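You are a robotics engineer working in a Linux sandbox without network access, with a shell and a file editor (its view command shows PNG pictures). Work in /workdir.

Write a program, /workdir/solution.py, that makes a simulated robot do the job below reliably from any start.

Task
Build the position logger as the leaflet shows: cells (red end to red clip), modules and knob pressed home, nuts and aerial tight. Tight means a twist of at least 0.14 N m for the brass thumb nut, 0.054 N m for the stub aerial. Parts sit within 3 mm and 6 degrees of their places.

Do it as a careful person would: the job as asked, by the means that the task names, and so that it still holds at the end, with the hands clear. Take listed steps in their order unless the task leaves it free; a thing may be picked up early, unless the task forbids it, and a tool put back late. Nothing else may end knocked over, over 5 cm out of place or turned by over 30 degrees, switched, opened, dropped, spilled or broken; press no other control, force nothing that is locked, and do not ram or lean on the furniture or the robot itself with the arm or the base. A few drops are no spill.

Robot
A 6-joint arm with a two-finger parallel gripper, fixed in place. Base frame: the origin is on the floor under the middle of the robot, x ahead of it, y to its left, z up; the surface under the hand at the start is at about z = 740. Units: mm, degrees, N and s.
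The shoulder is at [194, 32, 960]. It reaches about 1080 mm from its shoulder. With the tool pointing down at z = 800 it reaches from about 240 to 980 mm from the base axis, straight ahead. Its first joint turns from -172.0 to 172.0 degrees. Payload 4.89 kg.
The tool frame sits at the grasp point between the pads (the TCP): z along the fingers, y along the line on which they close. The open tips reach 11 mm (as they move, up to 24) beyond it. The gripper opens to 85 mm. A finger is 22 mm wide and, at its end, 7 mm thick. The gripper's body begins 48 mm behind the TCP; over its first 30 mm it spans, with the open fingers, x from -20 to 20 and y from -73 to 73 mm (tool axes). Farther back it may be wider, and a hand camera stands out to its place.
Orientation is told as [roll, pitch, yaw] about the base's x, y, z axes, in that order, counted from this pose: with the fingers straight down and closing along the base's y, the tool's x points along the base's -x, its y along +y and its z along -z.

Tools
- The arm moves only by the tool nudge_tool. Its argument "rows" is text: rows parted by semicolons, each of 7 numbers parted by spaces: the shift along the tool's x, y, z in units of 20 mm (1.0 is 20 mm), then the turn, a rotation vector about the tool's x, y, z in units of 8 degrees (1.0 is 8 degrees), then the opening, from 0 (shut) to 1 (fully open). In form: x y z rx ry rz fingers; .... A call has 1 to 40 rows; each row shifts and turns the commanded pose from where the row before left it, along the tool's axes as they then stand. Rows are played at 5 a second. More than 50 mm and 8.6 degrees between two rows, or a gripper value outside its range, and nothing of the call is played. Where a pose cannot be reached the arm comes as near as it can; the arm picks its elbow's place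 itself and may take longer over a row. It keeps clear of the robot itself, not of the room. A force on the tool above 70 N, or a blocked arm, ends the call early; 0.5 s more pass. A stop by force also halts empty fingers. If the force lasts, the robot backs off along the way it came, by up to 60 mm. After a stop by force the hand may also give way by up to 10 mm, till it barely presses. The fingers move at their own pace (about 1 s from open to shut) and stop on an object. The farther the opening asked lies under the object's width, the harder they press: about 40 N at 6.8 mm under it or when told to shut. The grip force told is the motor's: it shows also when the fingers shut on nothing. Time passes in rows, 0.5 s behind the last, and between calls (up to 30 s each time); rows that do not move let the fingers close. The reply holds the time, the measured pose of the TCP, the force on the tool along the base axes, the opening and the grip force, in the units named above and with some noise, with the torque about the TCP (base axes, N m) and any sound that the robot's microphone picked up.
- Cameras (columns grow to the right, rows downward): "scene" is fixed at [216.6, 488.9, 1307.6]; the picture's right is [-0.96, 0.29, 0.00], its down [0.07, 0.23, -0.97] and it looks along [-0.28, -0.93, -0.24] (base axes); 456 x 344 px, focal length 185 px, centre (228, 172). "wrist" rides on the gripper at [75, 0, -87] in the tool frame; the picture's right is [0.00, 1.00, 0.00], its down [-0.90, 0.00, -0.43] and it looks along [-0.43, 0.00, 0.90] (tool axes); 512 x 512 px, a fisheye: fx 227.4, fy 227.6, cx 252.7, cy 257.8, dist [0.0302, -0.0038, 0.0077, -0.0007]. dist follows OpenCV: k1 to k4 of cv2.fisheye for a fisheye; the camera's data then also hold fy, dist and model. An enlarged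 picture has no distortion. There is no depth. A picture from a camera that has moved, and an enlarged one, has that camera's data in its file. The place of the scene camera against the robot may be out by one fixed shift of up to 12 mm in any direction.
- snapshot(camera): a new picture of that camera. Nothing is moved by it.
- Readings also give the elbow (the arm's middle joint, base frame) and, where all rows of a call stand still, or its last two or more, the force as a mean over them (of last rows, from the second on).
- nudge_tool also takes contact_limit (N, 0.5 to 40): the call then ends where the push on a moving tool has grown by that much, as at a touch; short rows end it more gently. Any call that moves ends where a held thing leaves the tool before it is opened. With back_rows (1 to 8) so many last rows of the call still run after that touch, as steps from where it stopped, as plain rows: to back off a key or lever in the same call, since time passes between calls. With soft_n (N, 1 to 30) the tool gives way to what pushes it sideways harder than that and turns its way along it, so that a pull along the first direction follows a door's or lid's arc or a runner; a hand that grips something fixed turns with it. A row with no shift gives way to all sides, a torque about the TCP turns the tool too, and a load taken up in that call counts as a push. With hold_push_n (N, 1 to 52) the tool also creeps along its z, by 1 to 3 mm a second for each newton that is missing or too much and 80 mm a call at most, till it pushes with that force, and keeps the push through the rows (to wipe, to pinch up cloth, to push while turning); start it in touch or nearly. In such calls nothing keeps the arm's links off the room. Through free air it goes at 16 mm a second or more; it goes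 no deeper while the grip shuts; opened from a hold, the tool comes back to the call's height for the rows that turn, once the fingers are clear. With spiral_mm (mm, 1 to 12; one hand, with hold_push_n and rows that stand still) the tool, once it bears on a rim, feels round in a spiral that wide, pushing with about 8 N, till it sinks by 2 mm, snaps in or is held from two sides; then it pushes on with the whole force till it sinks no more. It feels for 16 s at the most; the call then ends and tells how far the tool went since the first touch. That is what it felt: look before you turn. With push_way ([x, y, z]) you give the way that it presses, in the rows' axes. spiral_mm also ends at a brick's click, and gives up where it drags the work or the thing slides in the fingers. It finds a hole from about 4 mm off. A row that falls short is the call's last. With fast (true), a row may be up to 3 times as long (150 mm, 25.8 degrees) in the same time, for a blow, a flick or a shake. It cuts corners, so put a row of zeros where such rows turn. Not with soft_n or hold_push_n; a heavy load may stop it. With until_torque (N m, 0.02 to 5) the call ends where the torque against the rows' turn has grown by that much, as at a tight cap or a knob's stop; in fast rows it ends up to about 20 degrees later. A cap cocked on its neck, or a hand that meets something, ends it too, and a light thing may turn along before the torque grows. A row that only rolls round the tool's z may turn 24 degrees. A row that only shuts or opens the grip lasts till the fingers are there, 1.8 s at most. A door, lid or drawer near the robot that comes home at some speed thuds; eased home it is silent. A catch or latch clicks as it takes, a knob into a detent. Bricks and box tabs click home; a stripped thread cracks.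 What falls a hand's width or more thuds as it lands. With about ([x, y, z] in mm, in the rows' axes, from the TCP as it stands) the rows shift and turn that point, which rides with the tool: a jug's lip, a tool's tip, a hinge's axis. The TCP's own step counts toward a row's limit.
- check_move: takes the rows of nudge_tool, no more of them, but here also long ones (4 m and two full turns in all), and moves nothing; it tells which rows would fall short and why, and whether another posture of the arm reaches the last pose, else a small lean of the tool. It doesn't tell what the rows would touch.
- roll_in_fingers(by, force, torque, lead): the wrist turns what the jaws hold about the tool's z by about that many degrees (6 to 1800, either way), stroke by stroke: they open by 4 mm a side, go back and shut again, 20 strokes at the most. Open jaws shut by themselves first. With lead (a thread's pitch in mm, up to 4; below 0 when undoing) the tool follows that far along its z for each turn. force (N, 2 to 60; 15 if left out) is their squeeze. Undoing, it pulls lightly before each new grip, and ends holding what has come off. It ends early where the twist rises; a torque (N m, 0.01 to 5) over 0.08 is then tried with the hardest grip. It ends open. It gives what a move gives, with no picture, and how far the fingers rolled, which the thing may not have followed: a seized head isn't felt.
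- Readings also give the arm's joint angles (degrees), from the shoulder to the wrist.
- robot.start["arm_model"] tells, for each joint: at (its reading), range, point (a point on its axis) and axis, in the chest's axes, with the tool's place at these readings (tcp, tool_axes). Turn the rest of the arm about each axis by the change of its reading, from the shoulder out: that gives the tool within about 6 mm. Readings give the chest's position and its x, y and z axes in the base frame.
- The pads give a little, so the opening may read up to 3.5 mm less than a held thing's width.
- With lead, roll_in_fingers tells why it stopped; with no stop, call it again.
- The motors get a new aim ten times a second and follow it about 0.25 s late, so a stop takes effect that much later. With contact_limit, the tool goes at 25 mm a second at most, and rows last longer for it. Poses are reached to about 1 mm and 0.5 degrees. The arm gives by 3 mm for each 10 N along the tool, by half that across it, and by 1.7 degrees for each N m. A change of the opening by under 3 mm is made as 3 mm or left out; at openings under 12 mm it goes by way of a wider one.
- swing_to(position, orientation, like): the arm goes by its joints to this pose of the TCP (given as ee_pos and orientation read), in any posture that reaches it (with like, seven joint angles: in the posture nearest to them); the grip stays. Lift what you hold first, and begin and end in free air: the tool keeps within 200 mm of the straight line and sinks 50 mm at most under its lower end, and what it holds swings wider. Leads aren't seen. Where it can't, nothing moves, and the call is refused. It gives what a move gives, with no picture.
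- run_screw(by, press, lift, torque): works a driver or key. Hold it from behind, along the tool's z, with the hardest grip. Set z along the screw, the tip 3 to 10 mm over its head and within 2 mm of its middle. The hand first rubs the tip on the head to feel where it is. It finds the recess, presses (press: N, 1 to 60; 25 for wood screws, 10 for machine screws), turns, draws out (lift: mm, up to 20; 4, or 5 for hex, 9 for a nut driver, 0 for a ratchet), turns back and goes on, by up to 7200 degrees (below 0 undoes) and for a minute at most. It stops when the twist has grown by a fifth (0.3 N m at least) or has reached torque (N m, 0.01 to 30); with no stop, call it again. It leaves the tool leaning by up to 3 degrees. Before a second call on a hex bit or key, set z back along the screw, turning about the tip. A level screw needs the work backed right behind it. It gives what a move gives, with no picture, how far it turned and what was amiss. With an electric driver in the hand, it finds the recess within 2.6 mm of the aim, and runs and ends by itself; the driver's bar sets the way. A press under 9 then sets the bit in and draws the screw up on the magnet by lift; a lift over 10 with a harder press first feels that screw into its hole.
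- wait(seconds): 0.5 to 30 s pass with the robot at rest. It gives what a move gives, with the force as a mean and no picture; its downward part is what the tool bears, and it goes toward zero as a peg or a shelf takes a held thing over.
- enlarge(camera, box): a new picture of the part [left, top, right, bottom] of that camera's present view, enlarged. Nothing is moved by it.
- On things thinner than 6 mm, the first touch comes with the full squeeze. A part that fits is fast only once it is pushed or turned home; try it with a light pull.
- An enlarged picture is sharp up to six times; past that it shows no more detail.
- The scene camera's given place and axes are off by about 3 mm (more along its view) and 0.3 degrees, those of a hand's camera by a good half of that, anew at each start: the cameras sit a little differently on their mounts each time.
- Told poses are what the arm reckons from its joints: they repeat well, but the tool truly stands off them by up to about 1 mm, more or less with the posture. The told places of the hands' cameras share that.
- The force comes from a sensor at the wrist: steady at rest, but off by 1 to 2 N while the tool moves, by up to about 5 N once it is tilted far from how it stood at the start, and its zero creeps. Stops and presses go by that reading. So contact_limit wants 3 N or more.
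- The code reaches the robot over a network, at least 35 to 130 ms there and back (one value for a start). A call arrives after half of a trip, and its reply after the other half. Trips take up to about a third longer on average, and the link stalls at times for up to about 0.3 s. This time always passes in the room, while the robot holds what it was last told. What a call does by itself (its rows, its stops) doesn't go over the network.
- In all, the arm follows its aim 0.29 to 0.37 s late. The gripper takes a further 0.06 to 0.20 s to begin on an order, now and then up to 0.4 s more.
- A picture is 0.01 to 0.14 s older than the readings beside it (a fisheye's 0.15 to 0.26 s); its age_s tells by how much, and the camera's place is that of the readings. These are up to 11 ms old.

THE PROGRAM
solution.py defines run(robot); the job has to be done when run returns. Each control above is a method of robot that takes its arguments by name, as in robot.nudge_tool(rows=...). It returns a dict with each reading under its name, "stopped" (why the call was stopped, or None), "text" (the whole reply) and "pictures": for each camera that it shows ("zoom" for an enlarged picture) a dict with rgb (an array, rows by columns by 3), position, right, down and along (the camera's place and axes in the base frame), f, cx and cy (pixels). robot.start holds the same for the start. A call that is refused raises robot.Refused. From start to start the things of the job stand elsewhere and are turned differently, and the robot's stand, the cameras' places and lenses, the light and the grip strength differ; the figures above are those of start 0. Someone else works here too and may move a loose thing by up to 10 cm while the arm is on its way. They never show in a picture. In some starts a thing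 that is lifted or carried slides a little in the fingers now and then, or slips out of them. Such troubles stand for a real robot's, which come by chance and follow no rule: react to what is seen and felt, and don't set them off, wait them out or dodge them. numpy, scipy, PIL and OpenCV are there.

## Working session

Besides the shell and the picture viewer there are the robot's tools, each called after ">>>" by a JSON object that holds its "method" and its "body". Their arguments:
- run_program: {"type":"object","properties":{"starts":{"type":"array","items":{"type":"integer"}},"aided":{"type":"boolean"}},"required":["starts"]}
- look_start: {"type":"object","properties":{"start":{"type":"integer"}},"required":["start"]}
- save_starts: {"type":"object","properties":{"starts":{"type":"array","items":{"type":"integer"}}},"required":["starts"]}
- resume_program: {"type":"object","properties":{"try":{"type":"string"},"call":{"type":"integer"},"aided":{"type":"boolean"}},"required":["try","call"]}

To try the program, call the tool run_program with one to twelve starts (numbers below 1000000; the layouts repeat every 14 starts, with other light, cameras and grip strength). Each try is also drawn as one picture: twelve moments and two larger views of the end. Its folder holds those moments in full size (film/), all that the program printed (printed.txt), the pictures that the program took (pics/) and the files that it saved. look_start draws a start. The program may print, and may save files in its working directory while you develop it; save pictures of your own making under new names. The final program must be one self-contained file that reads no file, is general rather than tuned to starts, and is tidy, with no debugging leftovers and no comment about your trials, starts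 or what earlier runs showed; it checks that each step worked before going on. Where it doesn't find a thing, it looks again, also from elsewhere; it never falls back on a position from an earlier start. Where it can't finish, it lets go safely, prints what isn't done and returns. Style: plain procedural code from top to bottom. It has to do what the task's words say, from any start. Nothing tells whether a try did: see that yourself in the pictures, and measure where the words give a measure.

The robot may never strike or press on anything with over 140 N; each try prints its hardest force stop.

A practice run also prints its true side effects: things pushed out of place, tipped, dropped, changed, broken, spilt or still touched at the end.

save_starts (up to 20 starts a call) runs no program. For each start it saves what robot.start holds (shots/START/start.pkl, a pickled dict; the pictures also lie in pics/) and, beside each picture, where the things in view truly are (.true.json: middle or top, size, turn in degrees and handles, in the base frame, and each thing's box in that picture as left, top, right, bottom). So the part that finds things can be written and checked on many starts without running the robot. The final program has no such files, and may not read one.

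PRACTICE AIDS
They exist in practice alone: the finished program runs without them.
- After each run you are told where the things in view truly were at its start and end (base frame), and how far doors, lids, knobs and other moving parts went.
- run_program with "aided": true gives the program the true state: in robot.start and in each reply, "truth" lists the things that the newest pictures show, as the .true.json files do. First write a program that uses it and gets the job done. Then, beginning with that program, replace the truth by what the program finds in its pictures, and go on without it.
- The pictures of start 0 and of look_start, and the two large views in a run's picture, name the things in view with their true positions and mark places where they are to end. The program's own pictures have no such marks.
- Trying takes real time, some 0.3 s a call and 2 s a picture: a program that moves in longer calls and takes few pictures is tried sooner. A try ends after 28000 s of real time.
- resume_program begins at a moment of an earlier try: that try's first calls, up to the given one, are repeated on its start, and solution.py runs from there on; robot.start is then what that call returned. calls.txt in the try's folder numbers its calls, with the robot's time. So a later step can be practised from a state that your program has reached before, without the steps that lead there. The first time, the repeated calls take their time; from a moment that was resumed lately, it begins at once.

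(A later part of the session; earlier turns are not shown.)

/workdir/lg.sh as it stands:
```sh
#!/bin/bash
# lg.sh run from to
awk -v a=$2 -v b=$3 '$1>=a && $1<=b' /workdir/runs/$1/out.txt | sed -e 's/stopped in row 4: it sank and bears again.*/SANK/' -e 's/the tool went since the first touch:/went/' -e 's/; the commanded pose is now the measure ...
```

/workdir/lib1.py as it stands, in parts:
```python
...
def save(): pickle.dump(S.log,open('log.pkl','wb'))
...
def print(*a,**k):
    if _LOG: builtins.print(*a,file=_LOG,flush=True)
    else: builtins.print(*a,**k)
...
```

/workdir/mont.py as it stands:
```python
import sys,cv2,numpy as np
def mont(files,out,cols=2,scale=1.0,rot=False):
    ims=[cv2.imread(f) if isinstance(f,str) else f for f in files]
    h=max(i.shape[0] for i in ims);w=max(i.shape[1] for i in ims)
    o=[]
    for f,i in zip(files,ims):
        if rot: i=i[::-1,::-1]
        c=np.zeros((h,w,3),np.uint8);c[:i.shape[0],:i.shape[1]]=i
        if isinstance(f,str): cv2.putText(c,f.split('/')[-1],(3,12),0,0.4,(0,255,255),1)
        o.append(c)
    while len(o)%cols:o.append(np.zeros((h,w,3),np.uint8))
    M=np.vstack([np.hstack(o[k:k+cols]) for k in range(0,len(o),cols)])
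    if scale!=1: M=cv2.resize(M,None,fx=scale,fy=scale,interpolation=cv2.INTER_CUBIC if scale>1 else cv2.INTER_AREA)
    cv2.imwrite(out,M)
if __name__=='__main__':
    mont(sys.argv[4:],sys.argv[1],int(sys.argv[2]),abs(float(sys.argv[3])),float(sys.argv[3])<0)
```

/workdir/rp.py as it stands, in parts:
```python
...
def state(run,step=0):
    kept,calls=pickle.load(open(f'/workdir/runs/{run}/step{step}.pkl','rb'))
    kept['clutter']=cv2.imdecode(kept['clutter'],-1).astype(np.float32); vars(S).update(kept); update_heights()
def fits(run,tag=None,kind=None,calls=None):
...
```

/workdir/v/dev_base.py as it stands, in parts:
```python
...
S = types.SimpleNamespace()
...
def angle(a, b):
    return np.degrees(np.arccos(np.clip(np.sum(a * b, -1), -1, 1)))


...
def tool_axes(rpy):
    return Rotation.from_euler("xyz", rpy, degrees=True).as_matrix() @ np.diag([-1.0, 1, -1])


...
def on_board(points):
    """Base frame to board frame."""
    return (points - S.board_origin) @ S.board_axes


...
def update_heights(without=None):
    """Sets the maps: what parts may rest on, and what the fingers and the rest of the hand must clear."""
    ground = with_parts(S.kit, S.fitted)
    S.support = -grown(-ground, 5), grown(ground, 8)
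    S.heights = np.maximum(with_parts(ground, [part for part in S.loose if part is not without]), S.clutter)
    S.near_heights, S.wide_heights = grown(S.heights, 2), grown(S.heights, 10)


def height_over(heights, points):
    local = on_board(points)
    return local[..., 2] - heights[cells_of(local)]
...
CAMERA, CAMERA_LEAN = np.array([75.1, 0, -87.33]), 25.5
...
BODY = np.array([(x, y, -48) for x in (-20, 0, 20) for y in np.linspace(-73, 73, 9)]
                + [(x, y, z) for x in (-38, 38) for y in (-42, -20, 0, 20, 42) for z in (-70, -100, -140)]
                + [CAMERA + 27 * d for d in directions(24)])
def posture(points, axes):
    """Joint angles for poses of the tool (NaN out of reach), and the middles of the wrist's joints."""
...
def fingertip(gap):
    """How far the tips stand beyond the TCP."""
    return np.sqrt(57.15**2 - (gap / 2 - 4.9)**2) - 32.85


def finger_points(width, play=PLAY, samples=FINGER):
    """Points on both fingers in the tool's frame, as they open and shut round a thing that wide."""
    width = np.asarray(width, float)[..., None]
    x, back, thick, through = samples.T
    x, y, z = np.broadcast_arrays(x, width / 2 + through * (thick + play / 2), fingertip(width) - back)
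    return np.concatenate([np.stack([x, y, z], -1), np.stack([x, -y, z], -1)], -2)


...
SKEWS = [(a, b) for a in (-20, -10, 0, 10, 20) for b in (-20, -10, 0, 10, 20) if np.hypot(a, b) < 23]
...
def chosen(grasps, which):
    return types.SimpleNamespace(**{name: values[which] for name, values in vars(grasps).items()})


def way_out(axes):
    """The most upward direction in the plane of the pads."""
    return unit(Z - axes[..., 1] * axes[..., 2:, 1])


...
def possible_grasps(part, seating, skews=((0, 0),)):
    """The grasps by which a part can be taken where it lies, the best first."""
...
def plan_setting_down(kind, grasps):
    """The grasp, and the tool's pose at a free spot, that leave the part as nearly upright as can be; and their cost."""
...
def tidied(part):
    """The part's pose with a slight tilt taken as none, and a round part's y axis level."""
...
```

```bash
cd /workdir && grep -n "^55[6-9]\|^56[0-1]" runs/015_start2/calls.txt | cut -c1-400; python mont.py /tmp/m.png 1 1 runs/015_start2/o059.jpg runs/015_start2/o063.jpg runs/015_start2/o066.jpg; head -c 1500 runs/015_start2/printed.txt; cat rp.py
```

```text
556:556 1009.1 s nudge_tool
557:557 1009.2 s enlarge
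558:558 1012.2 s nudge_tool
559:559 1014.0 s nudge_tool
560:560 1015.1 s nudge_tool
561:561 1016.4 s nudge_tool
receiver: the part has slid in the fingers
receiver: the part has slid in the fingers
receiver: the part has slid in the fingers
encoder: the fingers met something on their way down
encoder: the fingers met something on their way down
encoder: the fingers met something on their way down
nut: the fingers met something on their way down
nut: the fingers did not close on the part
The position logger is built.
"""replay of run logs"""
import glob,json,pickle,time,os,sys
for f in sorted(glob.glob('/workdir/src/[a-i]_*.py')): exec(compile(''.join('\n' if l.rstrip().endswith('#D') else l.replace('#F ','') for l in open(f)),f,'exec'))
from mont import mont
np.set_printoptions(precision=2,suppress=True,linewidth=200)
S.paints={k:paint_table(v) for k,v in PAINTS.items()}
class M(dict):
    def __missing__(self,k): self[k]=build_model(SOLIDS[k]); return self[k]
S.models=M(); S.kit=kit_heights(); S.kinds=[k for k,_ in STEPS]
S.board_area = grown((S.kit >= BOARD) & rectangle(0, 0, 240, 170), 5)
def state(run,step=0):
    kept,calls=pickle.load(open(f'/workdir/runs/{run}/step{step}.pkl','rb'))
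    kept['clutter']=cv2.imdecode(kept['clutter'],-1).astype(np.float32); vars(S).update(kept); update_heights()
def fits(run,tag=None,kind=None,calls=None):
    state(run)
    d=f'/workdir/runs/{run}'
    idx={}
    for f in glob.glob(d+'/pics/*_zoom.json'):
        idx[int(os.path.basename(f).split('_')[0])]=f[:-5]+'.png'
    shots=[int(l.split()[0]) for l in open(d+'/calls.txt') if 'enlarge' in l]
    files=[idx[k] for k in sorted(idx)]
    idx=dict(zip(shots[::-1],files[::-1])); ks=sorted(idx)
    for call,t,views,pose,held,meas in pickle.load(open(d+'/fits.pkl','rb')):
        if tag and not t.startswith(tag) or kind and pose['kind'] not in kind.split() or calls and call not in calls: continue
        mine=[k for k in ks if k<=call][-len(views):]
        V=[dict(v,rgb=cv2.imread(idx[k])[:,:,::-1].copy()) for v,k in zip(views,mine)]
        yield types.SimpleNamespace(call=call,tag=t,views=V,pose=types.SimpleNamespace(**pose),held=held and types.SimpleNamespace(**held),tool=meas)
def draw(view,pose,half=None,size=300,kind=None):
    m=S.models[kind or pose.kind]; c=project(view,pose.middle); half=half or min((m.radius+5)*view['f']/np.linalg.norm(pose.middle-view['eye']),256); k=size/2/half
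    im=cv2.warpAffine(view['rgb'][:,:,::-1].copy(),np.array([[k,0,size/2-k*c[0]],[0,k,size/2-k*c[1]]]),(size,size),flags=cv2.INTER_CUBIC)
    e=visible(m,unit(view['eye']-pose.middle)@pose.axes)[1]>0
    for p in ((project(view,m.edges[e]@pose.axes.T+pose.origin)-c)*k+size/2)[::2]: cv2.circle(im,(int(p[0]*4),int(p[1]*4)),3,(255,0,255),-1,cv2.LINE_AA,2)
    return im
def describe(p):
    return f"{p.kind} {on_board(p.middle).round(1)} tilt {angle(p.axes[:, 2], Z):.0f} s{p.score:.0f} e{p.edge:.2f} c{p.colour:.2f} lead {getattr(p,'lead',0):.0f}"
def shots(run):
    d=f'/workdir/runs/{run}'
    files=sorted(glob.glob(d+'/pics/*_zoom.json'),key=lambda f:int(os.path.basename(f).split('_')[0]))
    calls=[int(l.split()[0]) for l in open(d+'/calls.txt') if 'enlarge' in l]
    return dict(zip(calls[::-1],files[::-1]))
def view_of(run,call):
    f=shots(run)[call]; j={k:np.array(v) for k,v in json.load(open(f)).items()}
    return calibrated(dict(j,f=float(j['f']),cx=float(j['cx']),cy=float(j['cy']),rgb=cv2.imread(f[:-5]+'.png')[:,:,::-1].copy()))
```

View /tmp/m.png

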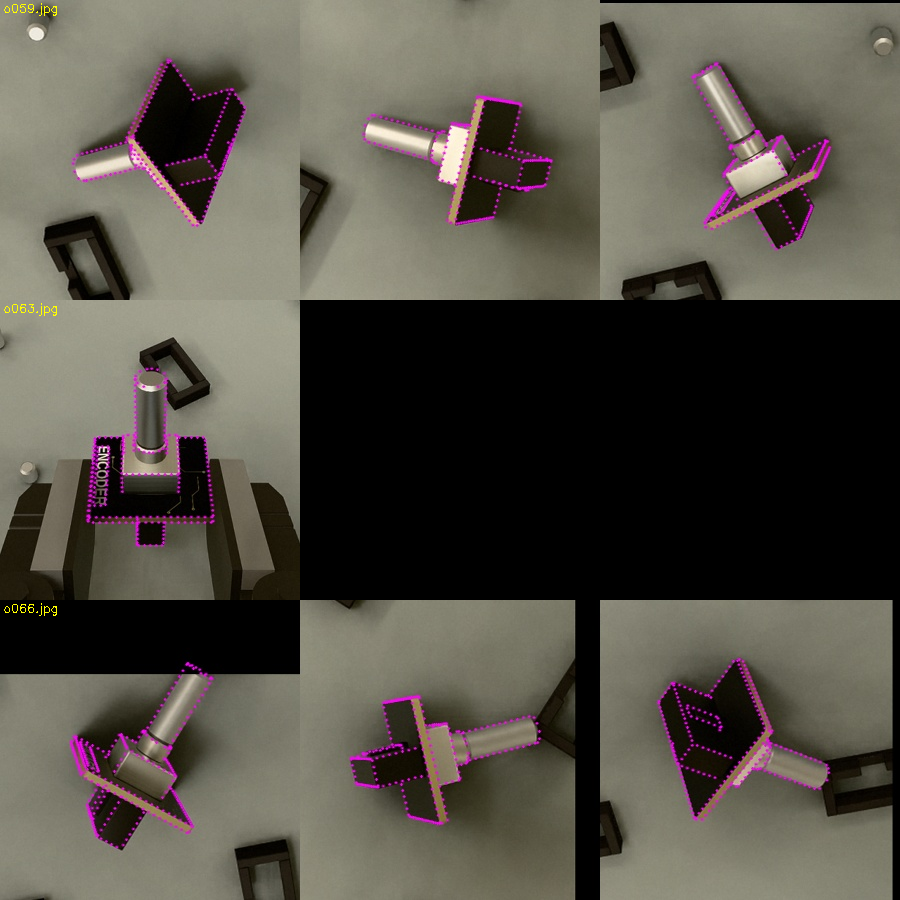

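```bash
cd /workdir && for k in aerial knob nut pillar cover; do grep -h "in hand $k" runs/015_start*/out.txt | awk '{printf "%s s%s t%s e%s | ", $5,$7,$11,$13} END {print ""}' | sed "s/$k //g" | sed "s/^/$k: /"; done; echo; for s in 0 1 2 4 5 6 7; do echo -n "start $s: "; grep -h "in hand" runs/015_start$s/out.txt | awk '{n++; if ($7>2||$7<-2) printf "%s s%s t%s e%s g%s| ", $5,$7,$11,$13,$15} END {print " of " n}'; done
```

```text
aerial: s0.72 t0.86 e0.43 | s1.11 t-1.01 e0.45 | s1.65 t-4.97 e0.43 | s-0.27 t-0.95 e0.43 | s0.30 t-1.32 e0.42 | s-0.71 t-0.68 e0.43 | s-0.60 t-0.57 e0.41 | s0.43 t-0.24 e0.41 | 
knob: s0.91 t0.64 e0.53 | s0.51 t0.80 e0.53 | s-0.12 t1.59 e0.54 | s0.83 t1.24 e0.54 | s-0.68 t1.23 e0.51 | s-0.45 t0.54 e0.54 | s0.70 t0.51 e0.53 | 
nut: s0.60 t3.17 e0.47 | s0.88 t0.47 e0.44 | s0.14 t1.55 e0.45 | s0.46 t23.35 e0.39 | s-0.04 t-4.85 e0.36 | s0.84 t-0.92 e0.42 | s0.64 t1.38 e0.41 | s3.32 t-0.05 e0.38 | s-1.28 t-8.55 e0.28 | s-0.30 t-2.69 e0.25 | s-1.32 t-17.85 e0.48 | s0.14 t0.66 e0.50 | s0.56 t2.18 e0.46 | s0.38 t2.43 e0.44 | s0.50 t2.37 e0.42 | s0.21 t1.29 e0.41 | s0.81 t-1.99 e0.42 | s0.27 t1.17 e0.41 | s0.52 t-0.84 e0.45 | s0.46 t2.27 e0.39 | s0.69 t1.27 e0.45 | s1.12 t1.63 e0.46 | s0.55 t1.54 e0.43 | s1.09 t1.15 e0.40 | s0.86 t1.78 e0.42 | s-0.85 t3.42 e0.44 | s-0.54 t3.98 e0.44 | s-0.63 t2.60 e0.41 | s-1.64 t-0.05 e0.45 | s0.43 t1.93 e0.43 | s-0.46 t2.65 e0.45 | s0.03 t2.57 e0.41 | s-0.10 t2.08 e0.43 | s-0.57 t0.33 e0.42 | s0.53 t2.11 e0.42 | s0.22 t2.46 e0.43 | s0.64 t2.03 e0.43 | s0.34 t2.52 e0.43 | s0.39 t0.56 e0.41 | s0.20 t-2.71 e0.42 | s0.25 t0.81 e0.42 | 
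pillar: s-2.26 t23.08 e0.33 | s2.50 t-24.66 e0.45 | s0.53 t52.35 e0.42 | s-0.39 t-51.10 e0.51 | s0.64 t4.17 e0.60 | s-2.26 t22.29 e0.36 | s2.62 t-24.43 e0.48 | s0.14 t1.29 e0.45 | s-3.01 t86.35 e0.30 | s4.27 t-35.09 e0.41 | s-1.09 t-50.12 e0.47 | s-0.45 t-0.52 e0.41 | s-2.89 t21.15 e0.35 | s2.93 t-23.50 e0.46 | s-0.00 t1.84 e0.45 | s-2.53 t21.77 e0.32 | s2.53 t-23.69 e0.44 | s1.23 t47.82 e0.41 | s-0.85 t-45.02 e0.47 | s1.23 t5.36 e0.59 | s-2.27 t22.37 e0.33 | s2.55 t-23.99 e0.46 | s0.32 t1.42 e0.47 | s1.69 t1.81 e0.43 | s1.03 t-2.74 e0.56 | s-1.10 t-15.76 e0.38 | s-0.76 t38.08 e0.38 | s2.41 t-23.06 e0.51 | s0.13 t0.02 e0.41 | s0.72 t-0.16 e0.47 | s-2.29 t-21.00 e0.38 | s1.19 t80.81 e0.38 | s-0.70 t-9.70 e0.52 | s-0.44 t-0.15 e0.55 | s0.30 t0.49 e0.54 | s0.40 t-1.07 e0.46 | s1.09 t0.47 e0.47 | s-0.21 t0.19 e0.45 | s0.37 t-0.36 e0.48 | s-0.24 t0.94 e0.47 | s-0.64 t-0.40 e0.49 | s1.00 t-1.11 e0.39 | s0.91 t-4.05 e0.58 | s-0.89 t-13.84 e0.37 | s0.17 t72.50 e0.43 | s-7.05 t-12.30 e0.60 | s8.93 t-44.31 e0.46 | s-0.47 t-15.42 e0.36 | s-0.16 t74.12 e0.41 | s-6.80 t-12.42 e0.55 | s8.27 t-45.12 e0.52 | s1.32 t-0.99 e0.43 | s1.64 t0.17 e0.47 | s0.96 t-1.58 e0.49 | s-0.81 t-0.31 e0.46 | s0.72 t3.47 e0.58 | s0.73 t-0.63 e0.43 | s-0.56 t0.63 e0.45 | s-3.35 t60.40 e0.48 | s-0.17 t-2.35 e0.44 | s-0.26 t1.63 e0.42 | s-0.45 t-2.31 e0.44 | s0.67 t1.64 e0.46 | s0.39 t-0.56 e0.45 | s-0.07 t0.07 e0.48 | s-1.97 t-0.37 e0.44 | s-0.69 t0.73 e0.49 | s0.21 t-1.51 e0.40 | s-0.39 t-4.50 e0.54 | s0.52 t-0.95 e0.44 | s0.33 t-0.62 e0.46 | s0.03 t0.39 e0.50 | 
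cover: s-4.69 t-3.28 e0.15 | s-5.07 t-4.21 e0.15 | s-5.04 t-3.28 e0.14 | s-0.82 t0.20 e0.13 | s-5.34 t-3.73 e0.16 | s0.07 t-0.24 e0.19 | 

start 0: pillar s-2.26 t23.08 e0.33 g11.20| pillar s2.50 t-24.66 e0.45 g11.20| pillar s-2.26 t22.29 e0.36 g11.20| pillar s2.62 t-24.43 e0.48 g11.20| pillar s-3.01 t86.35 e0.30 g10.40| pillar s4.27 t-35.09 e0.41 g10.40| pillar s-2.89 t21.15 e0.35 g11.20| pillar s2.93 t-23.50 e0.46 g11.20| pillar s-2.53 t21.77 e0.32 g10.40| pillar s2.53 t-23.69 e0.44 g10.40| pillar s-2.27 t22.37 e0.33 g11.20| pillar s2.55 t-23.99 e0.46 g11.20|  of 36
start 1: pillar s2.41 t-23.06 e0.51 g11.20| pillar s-2.29 t-21.00 e0.38 g10.40| cover s-4.69 t-3.28 e0.15 g14.00| nut s3.32 t-0.05 e0.38 g18.70|  of 46
start 2: receiver s2.16 t3.00 e0.46 g21.90| receiver s2.12 t0.75 e0.46 g21.90| receiver s3.14 t2.19 e0.43 g21.90| encoder s2.78 t-0.28 e0.49 g26.10| encoder s3.42 t-0.37 e0.53 g26.10| cover s-5.07 t-4.21 e0.15 g14.10|  of 40
start 4: charger s2.03 t0.18 e0.50 g24.70| pillar s-7.05 t-12.30 e0.60 g11.00| pillar s8.93 t-44.31 e0.46 g11.00| pillar s-6.80 t-12.42 e0.55 g10.30| pillar s8.27 t-45.12 e0.52 g10.30| cover s-5.04 t-3.28 e0.14 g14.10|  of 35
start 5: pillar s-3.35 t60.40 e0.48 g10.90|  of 35
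start 6: cover s-5.34 t-3.73 e0.16 g13.90|  of 24
start 7:  of 27
```

```bash
cd /workdir && python st.py 015 aerial,knob,pillar,cover 2>&1 | cut -c1-260 | head -70; ./lg.sh 015_start5 568 582 220;  ./lg.sh 015_start6 380 392 220; grep -h "roll" runs/015_start1/out.txt | tail -8 | cut -c1-330
```

```text
s1 pillar 613 T(0.2) seen(-0.4 -0.6 -1.0) t0.28 e0.45
s1 pillar 693 T(33.1) S(-0.5 -0.7 0.3) d-32.8 T(0.3) seen(-0.2 -1.0 -0.7) t0.56 e0.45
s1 pillar 778 T(-0.3) seen(-1.1 -0.7 -0.7) t0.61 e0.44
s1 pillar 812 T(0.0) seen(0.0 -0.5 -0.8) t0.80 e0.44
s1 cover 849 T(-0.5) seen(-0.8 -0.8 1.0) t0.36 e0.33
s1 aerial 1191 T(2.9) S(0.8 3.0 3.0) d0.0 U(0.8 3.0 2.9) R820.6 R820.1* seen(1.1 3.2 -1.6) t0.81 e0.49
s1 aerial 1229 T(7.0) S(-0.6 1.3 -0.9) d-7.5 U(-0.6 1.3 -0.9) R818.9* seen(0.0 1.3 -1.9) t0.51 e0.49
s1 knob 1287 T(9.3) S(-0.2 -0.1 0.1) d-9.0 SNAP U(-0.2 -0.1 0.1) seen(-0.8 -0.3 -1.1) t0.28 e0.51
s2 pillar 802 T(32.5) S(-0.6 -0.7 -0.6) d-33.0 T(-0.6) seen(-0.6 -0.3 -0.9) t0.75 e0.46
s2 pillar 838 T(0.6) seen(-0.3 0.3 -1.2) t0.52 e0.45
s2 pillar 870 T(32.8) S(-0.3 -0.5 -0.3) d-33.1 T(-0.3) seen(0.0 -0.3 -0.9) t1.27 e0.43
s2 pillar 907 T(34.3) S(-0.7 -1.4 0.2) d-34.0 T(0.2) seen(-0.4 -0.9 -0.6) t0.96 e0.46
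s2 cover 948 T(-0.9) seen(-1.3 -0.2 0.3) t0.58 e0.35
s2 aerial 1220 T(2.1) S(-0.7 0.5 2.3) d0.0 U(-0.7 0.5 2.3) R824.5 R824.4* seen(0.4 1.4 -2.2) t0.55 e0.50
s2 knob 1255 T(7.7) S(0.3 0.0 0.2) d-7.6 p2-0.3 p3-3.3 SNAP U(1.1 0.4 -3.1) seen(-0.3 0.3 -1.0) t1.29 e0.53
s4 pillar 619 T(32.6) S(-0.0 -1.4 -0.2) d-32.9 T(-0.2) seen(0.3 -1.6 -0.9) t0.95 e0.44
s4 pillar 731 T(0.4) seen(-0.4 -0.4 -0.5) t0.79 e0.43
s4 pillar 762 T(-0.1) seen(-0.4 -0.1 -0.7) t1.36 e0.46
s4 pillar 798 T(0.8) seen(-0.4 -0.6 -0.5) t0.32 e0.44
s4 cover 835 T(-0.2) seen(-1.2 -0.8 1.1) t0.58 e0.35
s4 aerial 1043 T(3.1) S(-0.2 2.3 2.9) d0.1 U(-0.1 2.3 2.9) R821.2 R821.3* seen(0.4 2.4 -1.8) t0.76 e0.49
s4 knob 1081 T(7.8) S(-0.9 3.9 0.8) d0.0 p2-0.2 p3-2.8 SNAP U(0.1 3.8 -2.6) seen(-0.5 1.7 -0.8) t1.16 e0.56
s5 pillar 760 T(33.5) S(-0.1 -0.6 0.6) d-32.9 T(0.6) seen(-0.1 -0.2 -0.3) t0.95 e0.47
s5 pillar 814 T(33.0) S(0.6 -1.1 0.2) d-32.6 T(0.2) seen(-0.3 -0.9 -0.0) t0.96 e0.42
s5 pillar 851 T(34.2) S(-0.5 -1.3 0.1) d-34.1 T(0.1) seen(-0.8 -0.6 -0.6) t0.75 e0.42
s5 pillar 917 T(0.6) seen(-1.1 -0.2 -0.5) t1.17 e0.44
s5 cover 957 T(0.2) seen(-2.0 0.9 -0.2) t1.02 e0.33
s5 aerial 1162 T(2.9) S(-0.1 0.3 2.7) d-0.2 <3 2774s    spiral [-0.06  0.33  2.67] F [5.1, 3> U(0.1 -1.0 2.5) R820.9 R820.6* seen(0.8 0.8 -1.4) t0.53 e0.52
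s5 knob 1195 T(9.9) S(-0.4 -2.5 -0.2) d-10.1 SNAP U(-0.5 -2.4 -0.2) seen(-0.6 -0.8 -0.2) t1.18 e0.55
s6 pillar 589 T(0.3) seen(-0.8 -0.3 -1.0) t0.52 e0.44
s6 pillar 621 T(1.2) seen(-0.7 -0.2 -0.3) t0.22 e0.43
s6 pillar 656 T(33.3) S(-1.1 -0.3 -0.2) d-33.5 T(-0.3) seen(0.2 0.3 -0.6) t0.57 e0.48
s6 pillar 688 T(-0.6) seen(0.1 -0.3 -0.8) t0.33 e0.45
s6 cover 728 T(0.1) seen(-1.6 -0.4 0.8) t0.62 e0.36
s6 aerial 934 T(3.0) S(-0.1 0.6 3.0) d0.0 U(-0.1 0.6 3.0) R820.8 R819.8* seen(-0.1 1.4 -1.3) t0.56 e0.50
s6 knob 966 T(7.6) S(-0.3 -0.3 -1.0) d-8.3 SNAP U(-0.1 -0.3 -1.0) seen(-0.6 -0.1 -0.8) t0.73 e0.51
s7 pillar 612 T(-0.1) seen(-0.1 -0.7 -1.2) t0.72 e0.46
s7 pillar 665 T(33.1) S(-0.1 -0.6 0.2) d-32.8 T(0.2) seen(-0.0 -1.2 -0.7) t0.75 e0.45
s7 pillar 701 T(33.4) S(-0.6 -0.1 0.2) d-33.3 T(0.2) seen(-0.3 -0.3 -0.8) t0.45 e0.45
s7 pillar 734 T(31.9) S(-0.1 -0.5 -0.9) d-32.9 T(-0.9) seen(-0.4 -0.5 -0.2) t1.03 e0.47
s7 cover 776 T(8.3) S(-1.3 -1.1 -1.0) d-0.4 < 1430s    spiral [-1.26 -1.15 -0.98] F [7.5, 4.> T(-1.0) seen(-1.2 -1.7 0.5) t0.13 e0.37
s7 aerial 1000 T(3.6) S(-0.1 0.7 3.6) d0.0 U(-0.2 0.7 3.6) R821.7 R820.8* seen(0.1 1.0 -1.6) t0.33 e0.52
s7 knob 1039 T(1.1) S(-4.4 -1.1 1.0) d0.2 p2-0.4 SNAP U(-3.3 -1.1 -0.3) seen(-2.0 -1.6 -0.2) t1.47 e0.55
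570 1031s in hand encoder slide -0.20 y 0.32 turn -0.21 edge 0.48 gap 26.00 [o055]
577 1042s touch [-0.1 -0.13 7.67] F [0.2, 0.1, 2.0] gap 26.00 
578 1049s spiral [-1.8 -2.53 7.27] F [1.0, -0.2, 2.1] gap 26.00 went [-2.3, 1.8, 0.1] SANK
578 1049s TROUBLE encoder the encoder did not enter its seat 
579 1051s set down: tilt 0.00 lean 0.00 room 5.82 at [207. -47. 750.] 
581 1060s in hand encoder slide -0.17 y 0.93 turn -0.05 edge 0.45 gap 26.00 [o056]
582 1065s down 0.30 None [-0.6, 0.9, 3.6] 
381 677s in hand controller slide -0.14 y 0.98 turn -0.52 edge 0.45 gap 22.00 [o038]
388 687s touch [ 0.52 -0.09 7.45] F [-0.7, 0.2, 1.5] gap 22.00 
389 693s spiral [-1.98 -0.39 7.35] F [0.4, -0.5, 2.1] gap 22.00 went [-0.4, 2.6, 0.4] SANK
389 693s TROUBLE controller the controller did not enter its seat 
390 694s set down: tilt 0.00 lean 0.00 room 5.75 at [ 211. -106. 750.] 
1128 2516s roll [-96.54 -60.26 818.7 ] 29.10 ['fingers rolled: 900.0'] 
1129 2516s !! roll_in_fingers the twist at the wrist rose to the torque asked for [] [-96.94 -60.56 819.  ] [-0.1, 1.8, -2.1] 29.10 
1129 2549s roll [-96.94 -60.56 819.  ] 29.10 ['fingers rolled: 204.0', 'stopped: the twist at the wrist rose to the torque asked for'] 
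1194 2724s roll [ 93.65   5.46 820.6 ] 20.00 ['fingers rolled: 1050.0'] 
1195 2724s !! roll_in_fingers the twist at the wrist rose to the torque asked for [] [ 93.15   4.96 820.1 ] [0.4, 1.8, -2.0] 20.00 
1195 2768s roll [ 93.15   4.96 820.1 ] 20.00 ['fingers rolled: 384.0', 'stopped: the twist at the wrist rose to the torque asked for'] 
1232 2828s !! roll_in_fingers the twist at the wrist rose to the torque asked for [] [ 91.25   3.56 818.9 ] [0.4, 1.9, -1.9] 20.00 
1232 2840s roll [ 91.25   3.56 818.9 ] 20.00 ['fingers rolled: 20.0', 'stopped: the twist at the wrist rose to the torque asked for'] 
```

```bash
cd /workdir && python st.py 015 cell,radio,receiver,compass,controller,encoder,screen,charger 2>&1 | cut -c1-170 | sort -k2,2 -s; python st.py 015 nut | cut -c1-150 | head -30
```

```text
s0 cell 208 T(13.4) S(-1.0 -1.0 0.0) d-12.5 SNAP U(-1.0 -1.0 0.0) seen(-0.6 -0.9 0.2) t1.21 e0.53
s0 cell 245 T(7.6) S(-0.3 -0.9 1.3) d-5.7 SNAP U(-0.3 -0.9 1.3) seen(-0.7 -0.8 0.1) t1.02 e0.57
s1 cell 201 T(5.9) S(0.3 -0.7 0.2) d-5.3 SNAP U(0.3 -0.7 0.2) seen(-0.3 -0.9 -0.2) t0.25 e0.52
s1 cell 237 T(5.9) S(0.6 -0.8 0.7) d-5.1 SNAP U(0.6 -0.8 0.7) seen(-0.5 -0.8 0.2) t1.48 e0.56
s2 cell 206 T(6.1) S(0.0 -0.9 0.7) d-5.3 SNAP U(0.0 -0.9 0.7) seen(-0.2 -0.7 -0.3) t0.30 e0.51
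s2 cell 240 T(7.0) S(-0.1 -1.2 1.4) d-5.1 SNAP U(-0.1 -1.2 1.4) seen(-0.1 -0.5 0.1) t0.89 e0.56
s4 cell 216 T(6.8) S(-0.2 -0.8 1.0) d-4.8 SNAP U(-0.2 -0.9 1.0) seen(-0.1 -1.1 -0.2) t0.73 e0.52
s4 cell 252 T(6.5) S(0.5 -0.9 1.1) d-4.6 SNAP U(0.5 -0.9 1.1) seen(-0.2 -0.9 0.5) t1.40 e0.52
s5 cell 209 T(6.5) S(-0.0 -2.0 0.4) d-5.5 SNAP U(0.1 -2.0 0.4) seen(-0.3 -1.0 0.8) t0.24 e0.49
s5 cell 242 T(13.8) S(1.4 -1.9 0.0) d-13.7 SNAP U(1.4 -1.9 0.0) seen(-0.3 -1.1 0.3) t1.44 e0.51
s6 cell 202 T(7.1) S(-0.3 -1.0 1.4) d-5.7 SNAP U(-0.3 -1.0 1.4) seen(-0.1 -0.7 -0.4) t0.79 e0.52
s6 cell 239 T(7.4) S(0.9 -0.9 1.6) d-5.6 SNAP U(0.9 -0.9 1.6) seen(-0.1 -0.6 0.5) t1.17 e0.56
s7 cell 203 T(13.7) S(-0.8 -0.9 0.9) d-5.3 SNAP U(-0.8 -1.1 0.9) seen(-0.1 -1.0 -0.2) t0.69 e0.52
s7 cell 239 T(6.6) S(-0.5 -0.8 0.6) d-5.5 SNAP U(-0.5 -0.8 0.6) seen(-0.1 -1.0 -0.0) t1.44 e0.55
s0 charger 633 T(7.5) S(-0.1 -0.1 5.9) d-1.4 p24.2 p30.2 SNAP U(0.2 -0.3 0.2) seen(1.0 -0.5 0.2) t1.59 e0.53
s1 charger 577 T(7.4) S(1.3 -0.7 5.1) d-1.7 p24.4 p3-0.7 SNAP U(1.2 -0.4 -0.6) seen(0.1 -0.3 -0.5) t2.54 e0.47
s2 charger 764 T(9.4) S(-0.7 -0.5 4.2) d-2.8 p20.6 SNAP U(-0.4 -0.3 0.6) seen(0.3 -0.5 -0.1) t1.26 e0.50
s4 charger 584 T(5.0) S(0.7 -1.1 2.8) d-2.0 p2-0.1 SNAP U(0.9 -1.1 0.1) seen(0.4 -0.8 0.4) t1.69 e0.51
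s5 charger 724 T(10.1) S(-1.3 -0.3 5.6) d-2.2 p24.1 p30.3 SNAP U(-0.6 -0.5 0.3) seen(-0.6 -0.0 0.8) t0.71 e0.48
s6 charger 554 T(8.9) S(-0.2 -0.9 5.5) d-1.5 p20.6 SNAP U(-0.3 -1.0 0.6) seen(0.6 -0.3 -0.0) t2.68 e0.45
s7 charger 577 T(8.2) S(-0.2 -1.5 4.1) d-4.3 p20.4 SNAP U(-0.0 -1.4 0.4) seen(0.2 -0.8 0.3) t2.10 e0.51
s0 compass 368 T(6.6) S(-1.2 -0.7 4.0) d-1.6 p2-1.0 SNAP U(-0.7 -0.9 -1.0) seen(0.0 -0.6 0.5) t1.09 e0.53
s1 compass 385 T(7.7) S(-0.6 -0.1 5.3) d-2.2 p23.7 p3-0.2 SNAP U(0.1 -0.1 -0.2) seen(-0.2 -0.5 -0.0) t0.73 e0.55
s2 compass 459 T(8.0) S(-0.1 -2.2 3.9) d-4.2 p20.2 SNAP U(0.1 -2.0 0.3) seen(-0.2 -0.7 -0.2) t4.26 e0.53
s4 compass 380 T(5.8) S(-0.1 -1.0 5.3) d-0.3 p20.0 SNAP U(0.1 -1.3 0.0) seen(0.6 -0.6 -0.1) t2.02 e0.54
s5 compass 392 T(9.0) S(0.4 -0.9 4.9) d-2.7 p23.4 p3-0.3 SNAP U(0.3 -0.9 -0.3) seen(-0.1 0.3 0.7) t1.25 e0.51
s6 compass 351 T(7.0) S(-0.3 -0.9 4.0) d-2.9 p2-0.1 SNAP U(0.0 -0.8 -0.1) seen(0.1 0.1 -0.4) t1.67 e0.54
s7 compass 367 T(7.3) S(-1.6 -0.8 3.4) d-3.9 p2-0.6 SNAP U(-1.2 -0.8 -0.6) seen(-0.7 -0.4 -0.3) t0.88 e0.55
s0 controller 425 T(7.5) S(-1.1 -1.9 -0.1) d-6.9 SNAP U(-1.1 -1.9 -0.1) seen(0.0 -1.0 0.3) t2.53 e0.51
s1 controller 424 T(7.0) S(-1.8 -0.6 4.9) d-1.9 p20.1 SNAP U(-1.4 -0.6 0.2) seen(-0.4 -0.5 0.1) t2.22 e0.49
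s2 controller 514 T(7.8) S(-0.6 -1.5 5.2) d-2.6 p23.9 p3-0.3 SNAP U(-0.1 -1.3 -0.3) seen(0.2 -0.7 -0.6) t0.88 e0.50
s4 controller 436 T(7.7) S(0.4 0.2 5.3) d-2.0 p20.5 SNAP U(0.8 0.2 0.5) seen(1.0 0.1 -0.1) t1.37 e0.49
s5 controller 518 T(8.3) S(-0.5 -0.4 5.5) d-2.6 p24.9 p3-0.1 SNAP U(0.3 -0.3 -0.1) seen(0.1 0.3 0.6) t0.44 e0.47
s6 controller 388 T(7.5) S(-2.0 -0.4 7.3) d0.4 TROUBLE
s6 controller 419 T(7.5) S(-0.8 -0.7 5.2) d-1.8 p24.2 p3-0.7 SNAP U(-0.1 -0.6 -0.7) seen(0.2 -0.4 -0.1) t0.47 e0.52
s7 controller 425 T(7.5) S(-0.9 -0.9 4.8) d-1.1 p20.2 SNAP U(-0.5 -0.8 0.2) seen(-0.4 -0.8 0.4) t1.48 e0.51
s0 encoder 556 T(8.2) S(-1.7 -1.0 2.2) d-5.5 p20.2 SNAP U(-1.4 -0.8 0.2) seen(-0.3 -0.6 0.1) t1.30 e0.47
s1 encoder 499 T(7.4) S(0.1 -0.8 6.1) d-0.3 p21.3 SNAP U(0.7 -0.7 1.3) seen(-0.3 -0.9 -0.2) t1.46 e0.51
s2 encoder 654 T(8.2) S(-0.1 -0.1 5.9) d-2.0 p25.4 p30.4 SNAP U(0.2 0.1 0.4) seen(0.2 0.3 -0.5) t0.58 e0.46
s4 encoder 489 T(7.6) S(-1.4 -1.2 5.4) d-1.7 p24.2 p3-0.2 SNAP U(-0.6 -0.9 -0.2) seen(-0.0 -0.5 -0.3) t0.82 e0.49
s5 encoder 577 T(7.7) S(-1.8 -2.5 7.3) d0.1 TROUBLE
s5 encoder 608 T(9.1) S(-1.2 -2.9 5.7) d-2.3 < 1128s    spiral [-1.21 -2.93  5.67] F [5.9, -6> p25.0 p3-0.1 SNAP U(-1.0 -2.9 -0.1) seen(-1.6 -1.4 0.8) t2.63 e0.51
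s6 encoder 477 T(9.4) S(-1.2 -1.0 5.9) d-2.4 p24.3 p30.5 SNAP U(-0.6 -0.9 0.6) seen(-0.4 -0.3 -0.1) t1.04 e0.50
s7 encoder 500 T(8.2) S(-1.2 -1.2 5.5) d-2.5 p24.9 p3-0.3 SNAP U(-0.8 -1.1 -0.3) seen(-0.6 -0.7 -0.1) t0.25 e0.47
s0 radio 298 T(8.1) S(-2.4 -1.2 5.5) d-2.5 p24.7 p3-0.1 SNAP U(-1.9 -0.8 -0.1) seen(0.1 -0.4 0.1) t1.57 e0.63
s1 radio 294 T(8.1) S(-0.1 1.6 5.5) d-1.8 p24.0 p30.1 SNAP U(0.1 1.3 0.2) seen(-0.3 1.1 -0.3) t1.16 e0.61
s2 radio 290 T(7.5) S(-0.9 -2.2 5.4) d-1.9 p24.0 p30.0 SNAP U(-0.7 -2.0 0.0) seen(-0.0 -0.3 -0.3) t2.87 e0.61
s4 radio 286 T(6.2) S(-0.9 -1.6 4.4) d-1.5 p2-1.2 SNAP U(-0.2 -1.4 -1.2) seen(0.0 -0.8 0.1) t2.43 e0.61
s5 radio 298 T(9.0) S(-1.6 0.1 3.3) d-5.8 p20.9 SNAP U(-1.7 -0.1 1.0) seen(-0.3 0.2 0.9) t0.76 e0.55
s6 radio 276 T(6.8) S(0.5 -1.1 4.8) d-2.1 p2-0.6 SNAP U(0.9 -1.0 -0.5) seen(-0.0 -0.3 -0.3) t1.42 e0.59
s7 radio 293 T(7.2) S(0.7 0.6 5.0) d-1.8 p23.8 p3-0.6 SNAP U(0.6 0.9 -0.5) seen(0.5 0.5 0.1) t1.41 e0.61
s0 receiver 333 T(9.5) S(-0.3 -1.3 5.8) d-1.7 p20.5 SNAP U(-0.3 -1.1 0.5) seen(0.3 -0.4 0.0) t3.16 e0.51
s1 receiver 347 T(9.6) S(-0.8 -1.8 5.3) d-1.4 p23.6 p3-0.5 SNAP U(-0.2 -1.4 -0.5) seen(-0.1 -0.7 -0.2) t2.93 e0.60
s2 receiver 423 T(9.7) S(-0.6 -2.5 4.0) d-3.2 p20.4 SNAP U(-0.3 -2.1 0.4) seen(-0.4 -1.0 -0.0) t3.98 e0.57
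s4 receiver 323 T(9.0) S(0.3 -1.1 3.7) d-3.4 p2-0.4 SNAP U(0.4 -1.1 -0.4) seen(0.7 -0.7 -0.1) t2.84 e0.53
s5 receiver 334 T(7.5) S(1.0 -0.7 5.3) d-2.0 p24.6 p3-0.0 SNAP U(1.1 -0.7 0.1) seen(0.3 0.4 0.5) t1.12 e0.41
s6 receiver 315 T(7.5) S(0.1 -0.8 5.1) d-1.5 p2-0.1 SNAP U(0.6 -0.7 -0.1) seen(-0.0 -0.2 0.0) t1.06 e0.54
s7 receiver 330 T(7.5) S(-1.9 -0.3 4.2) d-2.8 p20.0 SNAP U(-1.4 -0.1 0.1) seen(-0.8 -0.5 0.2) t1.51 e0.54
s0 screen 594 T(8.6) S(0.4 -1.7 6.3) d-1.6 p25.4 p30.2 SNAP U(0.7 -1.5 0.2) seen(0.5 -0.7 0.7) t1.45 e0.66
s1 screen 538 T(7.6) S(-0.5 -0.7 5.4) d-1.7 p24.0 p30.0 SNAP U(0.2 -0.5 0.0) seen(0.0 -0.6 -0.2) t0.53 e0.66
s2 screen 706 T(7.0) S(0.2 -1.1 5.3) d-1.6 p22.3 p3-0.5 SNAP U(0.6 -1.2 -0.5) seen(0.6 -0.3 -0.5) t1.02 e0.67
s4 screen 527 T(7.7) S(1.4 0.1 5.3) d-2.0 p23.8 p3-0.2 SNAP U(1.2 0.2 -0.1) seen(0.2 0.0 -0.3) t0.75 e0.66
s5 screen 666 T(10.5) S(0.4 -1.4 5.9) d-3.0 p25.4 p30.5 SNAP U(0.3 -1.2 0.5) seen(-0.6 -0.4 0.5) t0.97 e0.64
s6 screen 516 T(8.4) S(0.5 -0.8 6.1) d-1.7 p25.5 p30.7 SNAP U(0.6 -0.5 0.7) seen(0.5 0.0 -0.2) t1.10 e0.66
s7 screen 539 T(7.0) S(-0.7 -0.1 5.5) d-1.5 p24.0 p3-0.7 SNAP U(-0.1 -0.1 -0.7) seen(-0.6 -0.5 -0.1) t0.09 e0.65
s1 nut 884 T(4.4) S(-0.2 -0.4 4.1) d-0.2 U(-0.1 -0.3 4.1) R817.0 R815.3 R814.2* seen(-0.7 -0.9 -0.1) t1.86 e0.54
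s1 nut 939 T(5.8) S(-0.6 1.8 4.4) d-1.3 < 1773s    spiral [-0.56  1.76  4.39] F [10.7, -> U(-0.4 1.2 4.4) R817.6 R814.3 R814.2* seen(-1.3 0.7 -0.3) t0
s1 nut 1018 T(4.5) S(-0.7 -0.8 4.1) d-0.4 U(-0.7 -0.7 4.1) R817.0 R815.5 R815.1* seen(-0.3 -0.3 -0.3) t0.23 e0.53
s1 nut 1124 T(5.0) S(-0.5 -0.8 4.9) d-0.2 U(-0.5 -0.8 4.9) R819.1 R818.7 R819.0* seen(-0.8 -0.7 -0.3) t2.24 e0.52
s2 nut 980 T(5.3) S(-0.1 -1.1 5.1) d-0.2 U(-0.1 -1.0 5.1) R818.4 R816.8 R816.6* seen(-0.6 0.3 -0.4) t1.50 e0.55
s2 nut 1017 T(6.2) S(-0.4 -1.3 5.9) d-0.2 U(-0.4 -1.2 5.9) R818.7 R817.3 R816.9* seen(-0.9 0.1 -0.6) t0.57 e0.55
s2 nut 1106 T(4.1) S(-1.2 -2.1 3.4) d-0.9 <7 2265s    spiral [-1.21 -2.13  3.44] F [-2.1, > U(-1.2 -2.1 3.4) R817.5 R816.5 R816.8* seen(-1.1 -0.4 -0.5
s2 nut 1181 T(6.6) S(-0.0 -0.2 6.2) d-0.2 U(-0.0 -0.2 6.2) R820.9 R819.4 R819.8* seen(-0.8 -0.9 -0.5) t0.83 e0.50
s4 nut 869 T(5.2) S(-0.2 -0.9 5.0) d-0.2 U(-0.2 -0.8 5.0) R818.2 R816.6 R816.4* seen(-0.4 0.3 -0.3) t1.71 e0.56
s4 nut 907 T(6.2) S(1.6 -0.1 5.3) d-0.9 U(1.6 -0.1 5.3) R817.7 R817.4 R817.2* seen(-0.1 -0.8 -0.2) t0.65 e0.53
s4 nut 944 T(7.2) S(-0.0 -0.7 5.2) d-0.3 U(0.1 -0.7 5.2) R817.6 R815.2 R814.8* seen(-0.3 -0.5 -0.2) t0.96 e0.54
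s4 nut 1004 T(4.0) S(0.8 -0.9 3.9) d-0.3 U(0.8 -0.8 3.9) R817.5 R816.6 R816.4* seen(-0.5 -0.5 -0.3) t2.16 e0.51
s5 nut 990 T(5.1) S(-0.5 -2.5 4.9) d-0.1 U(-0.6 -2.5 4.9) R818.1 R816.9 R816.8* seen(-1.0 -1.1 -0.0) t1.59 e0.55
s5 nut 1029 T(4.6) S(0.3 -1.3 4.1) d-0.1 U(0.3 -1.3 4.1) R817.6 R816.0 R815.9* seen(-0.5 -0.2 0.7) t0.76 e0.50
s5 nut 1068 T(6.1) S(-0.5 -3.8 4.6) d-1.5 <9 2267s    spiral [-0.52 -3.78  4.64] F [6.2, 0> U(-0.5 -3.8 4.7) R818.8 R817.6 R817.6* seen(0.1 -1.2 0.1) 
s5 nut 1125 T(5.2) S(0.9 -1.1 5.1) d-0.3 U(0.9 -1.1 5.1) R817.2 R816.6 R816.8* seen(-1.3 0.5 0.1) t1.13 e0.53
s6 nut 761 T(5.5) S(-0.4 -0.8 5.0) d-0.2 U(-0.4 -0.8 5.0) R819.3 R817.6 R817.3* seen(-1.0 -1.0 -0.5) t1.60 e0.53
s6 nut 800 T(5.7) S(0.2 -0.0 5.5) d-0.2 U(0.2 -0.0 5.5) R818.7 R818.1 R817.5* seen(-0.9 0.6 -0.2) t0.81 e0.52
s6 nut 839 T(4.7) S(0.4 -0.9 4.4) d-0.2 U(0.3 -0.8 4.4) R817.6 R816.2 R816.2* seen(-0.2 -0.5 -0.2) t0.36 e0.48
s6 nut 897 T(5.1) S(-0.6 -0.6 4.7) d-0.3 U(-0.5 -0.6 4.7) R817.3 R814.7 R814.1* seen(-1.1 -0.2 -0.6) t0.35 e0.48
s7 nut 810 T(5.1) S(-1.3 0.6 4.8) d0.0 U(-1.3 0.6 4.8) R816.9 R814.5 R814.7* seen(-1.0 -0.7 -0.1) t1.44 e0.53
s7 nut 849 T(5.1) S(-0.7 -1.2 4.9) d-0.1 U(-0.7 -1.2 4.9) R818.7 R817.9 R818.1* seen(-0.9 -0.1 -0.4) t0.95 e0.52
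s7 nut 885 T(5.2) S(-0.3 -1.0 5.0) d-0.1 U(-0.3 -0.9 5.0) R818.2 R817.5 R817.4* seen(-0.3 -0.9 -0.4) t0.61 e0.54
s7 nut 961 T(4.9) S(-0.4 -1.1 4.6) d-0.3 U(-0.5 -1.1 4.6) R818.9 R817.8 R817.9* seen(-1.0 -0.6 -0.4) t0.38 e0.52
```

```bash
cd /workdir && cat > t23.py <<'E'
from rp import *
F=list(fits('015_start2',calls=[557]))
state('015_start2',6); S.failed_grasps=[]; S.held=None
f=F[0]; S.point,S.axes=f.tool
S.loose=[p for p in S.loose if p.kind!='encoder']; part=tidied(f.pose); S.loose.append(part); update_heights()
for p in S.loose: print(p.kind,on_board(p.middle),angle(p.axes[:,2],Z).round())
g=possible_grasps(part,False)
if g.cost.min()>4: g=possible_grasps(part,False,SKEWS)
c,gr,pt,ax=plan_setting_down('encoder',chosen(g,slice(3000)))
print(gr.cost,gr.point,on_board(gr.tool_point),'\n',S.board_axes.T@gr.tool_axes,gr.span,gr.opening)
print('cam',on_board(gr.tool_point+gr.tool_axes@CAMERA),posture(gr.tool_point,gr.tool_axes)[0])
update_heights(without=part)
fp=finger_points(gr.span)@gr.tool_axes.T+gr.tool_point; print('fing',height_over(S.near_heights,fp).min(), on_board(fp)[:,2].min())
bp=BODY@gr.tool_axes.T+gr.tool_point; print('body',height_over(S.wide_heights,bp).min(), on_board(bp)[:,2].min())
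print('part in tool', ((S.models['encoder'].corners@part.axes.T+part.origin-gr.tool_point)@gr.tool_axes).min(0),((S.models['encoder'].corners@part.axes.T+part.origin-gr.tool_point)@gr.tool_axes).max(0), fingertip(26))
print('shaft', (np.array([[0,0,39],[0,0,22]])@part.axes.T+part.origin-gr.tool_point)@gr.tool_axes, way_out(gr.tool_axes)@gr.tool_axes)
E
python t23.py; sed -n 555,562p runs/015_start2/calls.txt; sed -n 567,570p runs/015_start2/calls.txt;  sed -n 577,580p runs/015_start2/calls.txt; sed -n 588,594p runs/015_start2/calls.txt
```

```text
nut [ 331.12 -168.35  746.36] 4.0
pillar [  58.69 -121.05  761.16] 180.0
nut [  22.05 -222.63  749.33] 90.0
nut [  73.89 -181.91  756.5 ] 1.0
cover [-215.46  -55.25  773.14] 0.0
nut [-128.1  -225.47  749.21] 91.0
knob [ 130.95 -232.62  747.22] 1.0
pillar [  29.67 -122.05  761.19] 180.0
charger [191.32 106.23 748.67] 71.0
pillar [ 217.91 -173.69  760.9 ] 180.0
aerial [ 179.92 -172.72  777.2 ] 1.0
pillar [  -8.91 -177.01  760.54] 180.0
screen [317.83 100.43 746.37] 37.0
encoder [ 212.02 -113.    759.47] 110.0
5.582176081175358 [23.14  0.   24.51] [ 215.11 -125.2   779.53] 
 [[ 0.16 -0.97 -0.19]
 [-0.62 -0.25  0.74]
 [-0.76 -0.   -0.64]] 26 34.0
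cam [ 243.41 -236.84  778.39] [ -89.86   46.6    90.74  121.28   42.12 -111.21]
fing 5.826093409418263 755.8260934094183
body 4.713726456391441 754.1871686590243
part in tool [-14.73 -13.    10.18] [25.63 13.   41.09] 23.723072216382235
shaft [[24.12  0.   12.8 ]
 [ 9.4  -0.   21.3 ]] [-0.76 -0.   -0.64]
555 1006.4 s enlarge
556 1009.1 s nudge_tool
557 1009.2 s enlarge
558 1012.2 s nudge_tool
559 1014.0 s nudge_tool
560 1015.1 s nudge_tool
561 1016.4 s nudge_tool
562 1019.1 s nudge_tool
567 1024.8 s enlarge
568 1030.2 s nudge_tool
569 1032.0 s nudge_tool
570 1033.1 s nudge_tool
577 1042.8 s enlarge
578 1047.2 s nudge_tool
579 1049.0 s nudge_tool
580 1050.1 s nudge_tool
588 1062.1 s enlarge
589 1064.8 s nudge_tool
590 1066.9 s nudge_tool
591 1068.2 s nudge_tool
592 1069.5 s nudge_tool
593 1071.2 s nudge_tool
594 1072.6 s nudge_tool
```

```bash
cd /workdir && python - <<'E'
from PIL import Image
import glob
print([ (f,Image.open(f).size) for f in sorted(glob.glob('runs/015_start2/film/*'))][:3])
ims=[]
for r,box in (('015_start2',(190,630,340,780)),('015_start6',(190,630,340,780)),('015_start1',(130,620,380,870))):
    im=Image.open(f'runs/{r}/film.png').crop(box).resize((450,450),Image.LANCZOS); ims.append(im)
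o=Image.new('RGB',(1350,450))
for i,im in enumerate(ims): o.paste(im,(450*i,0))
o.save('/tmp/m.png')
E
```

```text
[('runs/015_start2/film/00_0s.png', (640, 400)), ('runs/015_start2/film/01_55s.png', (640, 400)), ('runs/015_start2/film/02_138s.png', (640, 400))]
```

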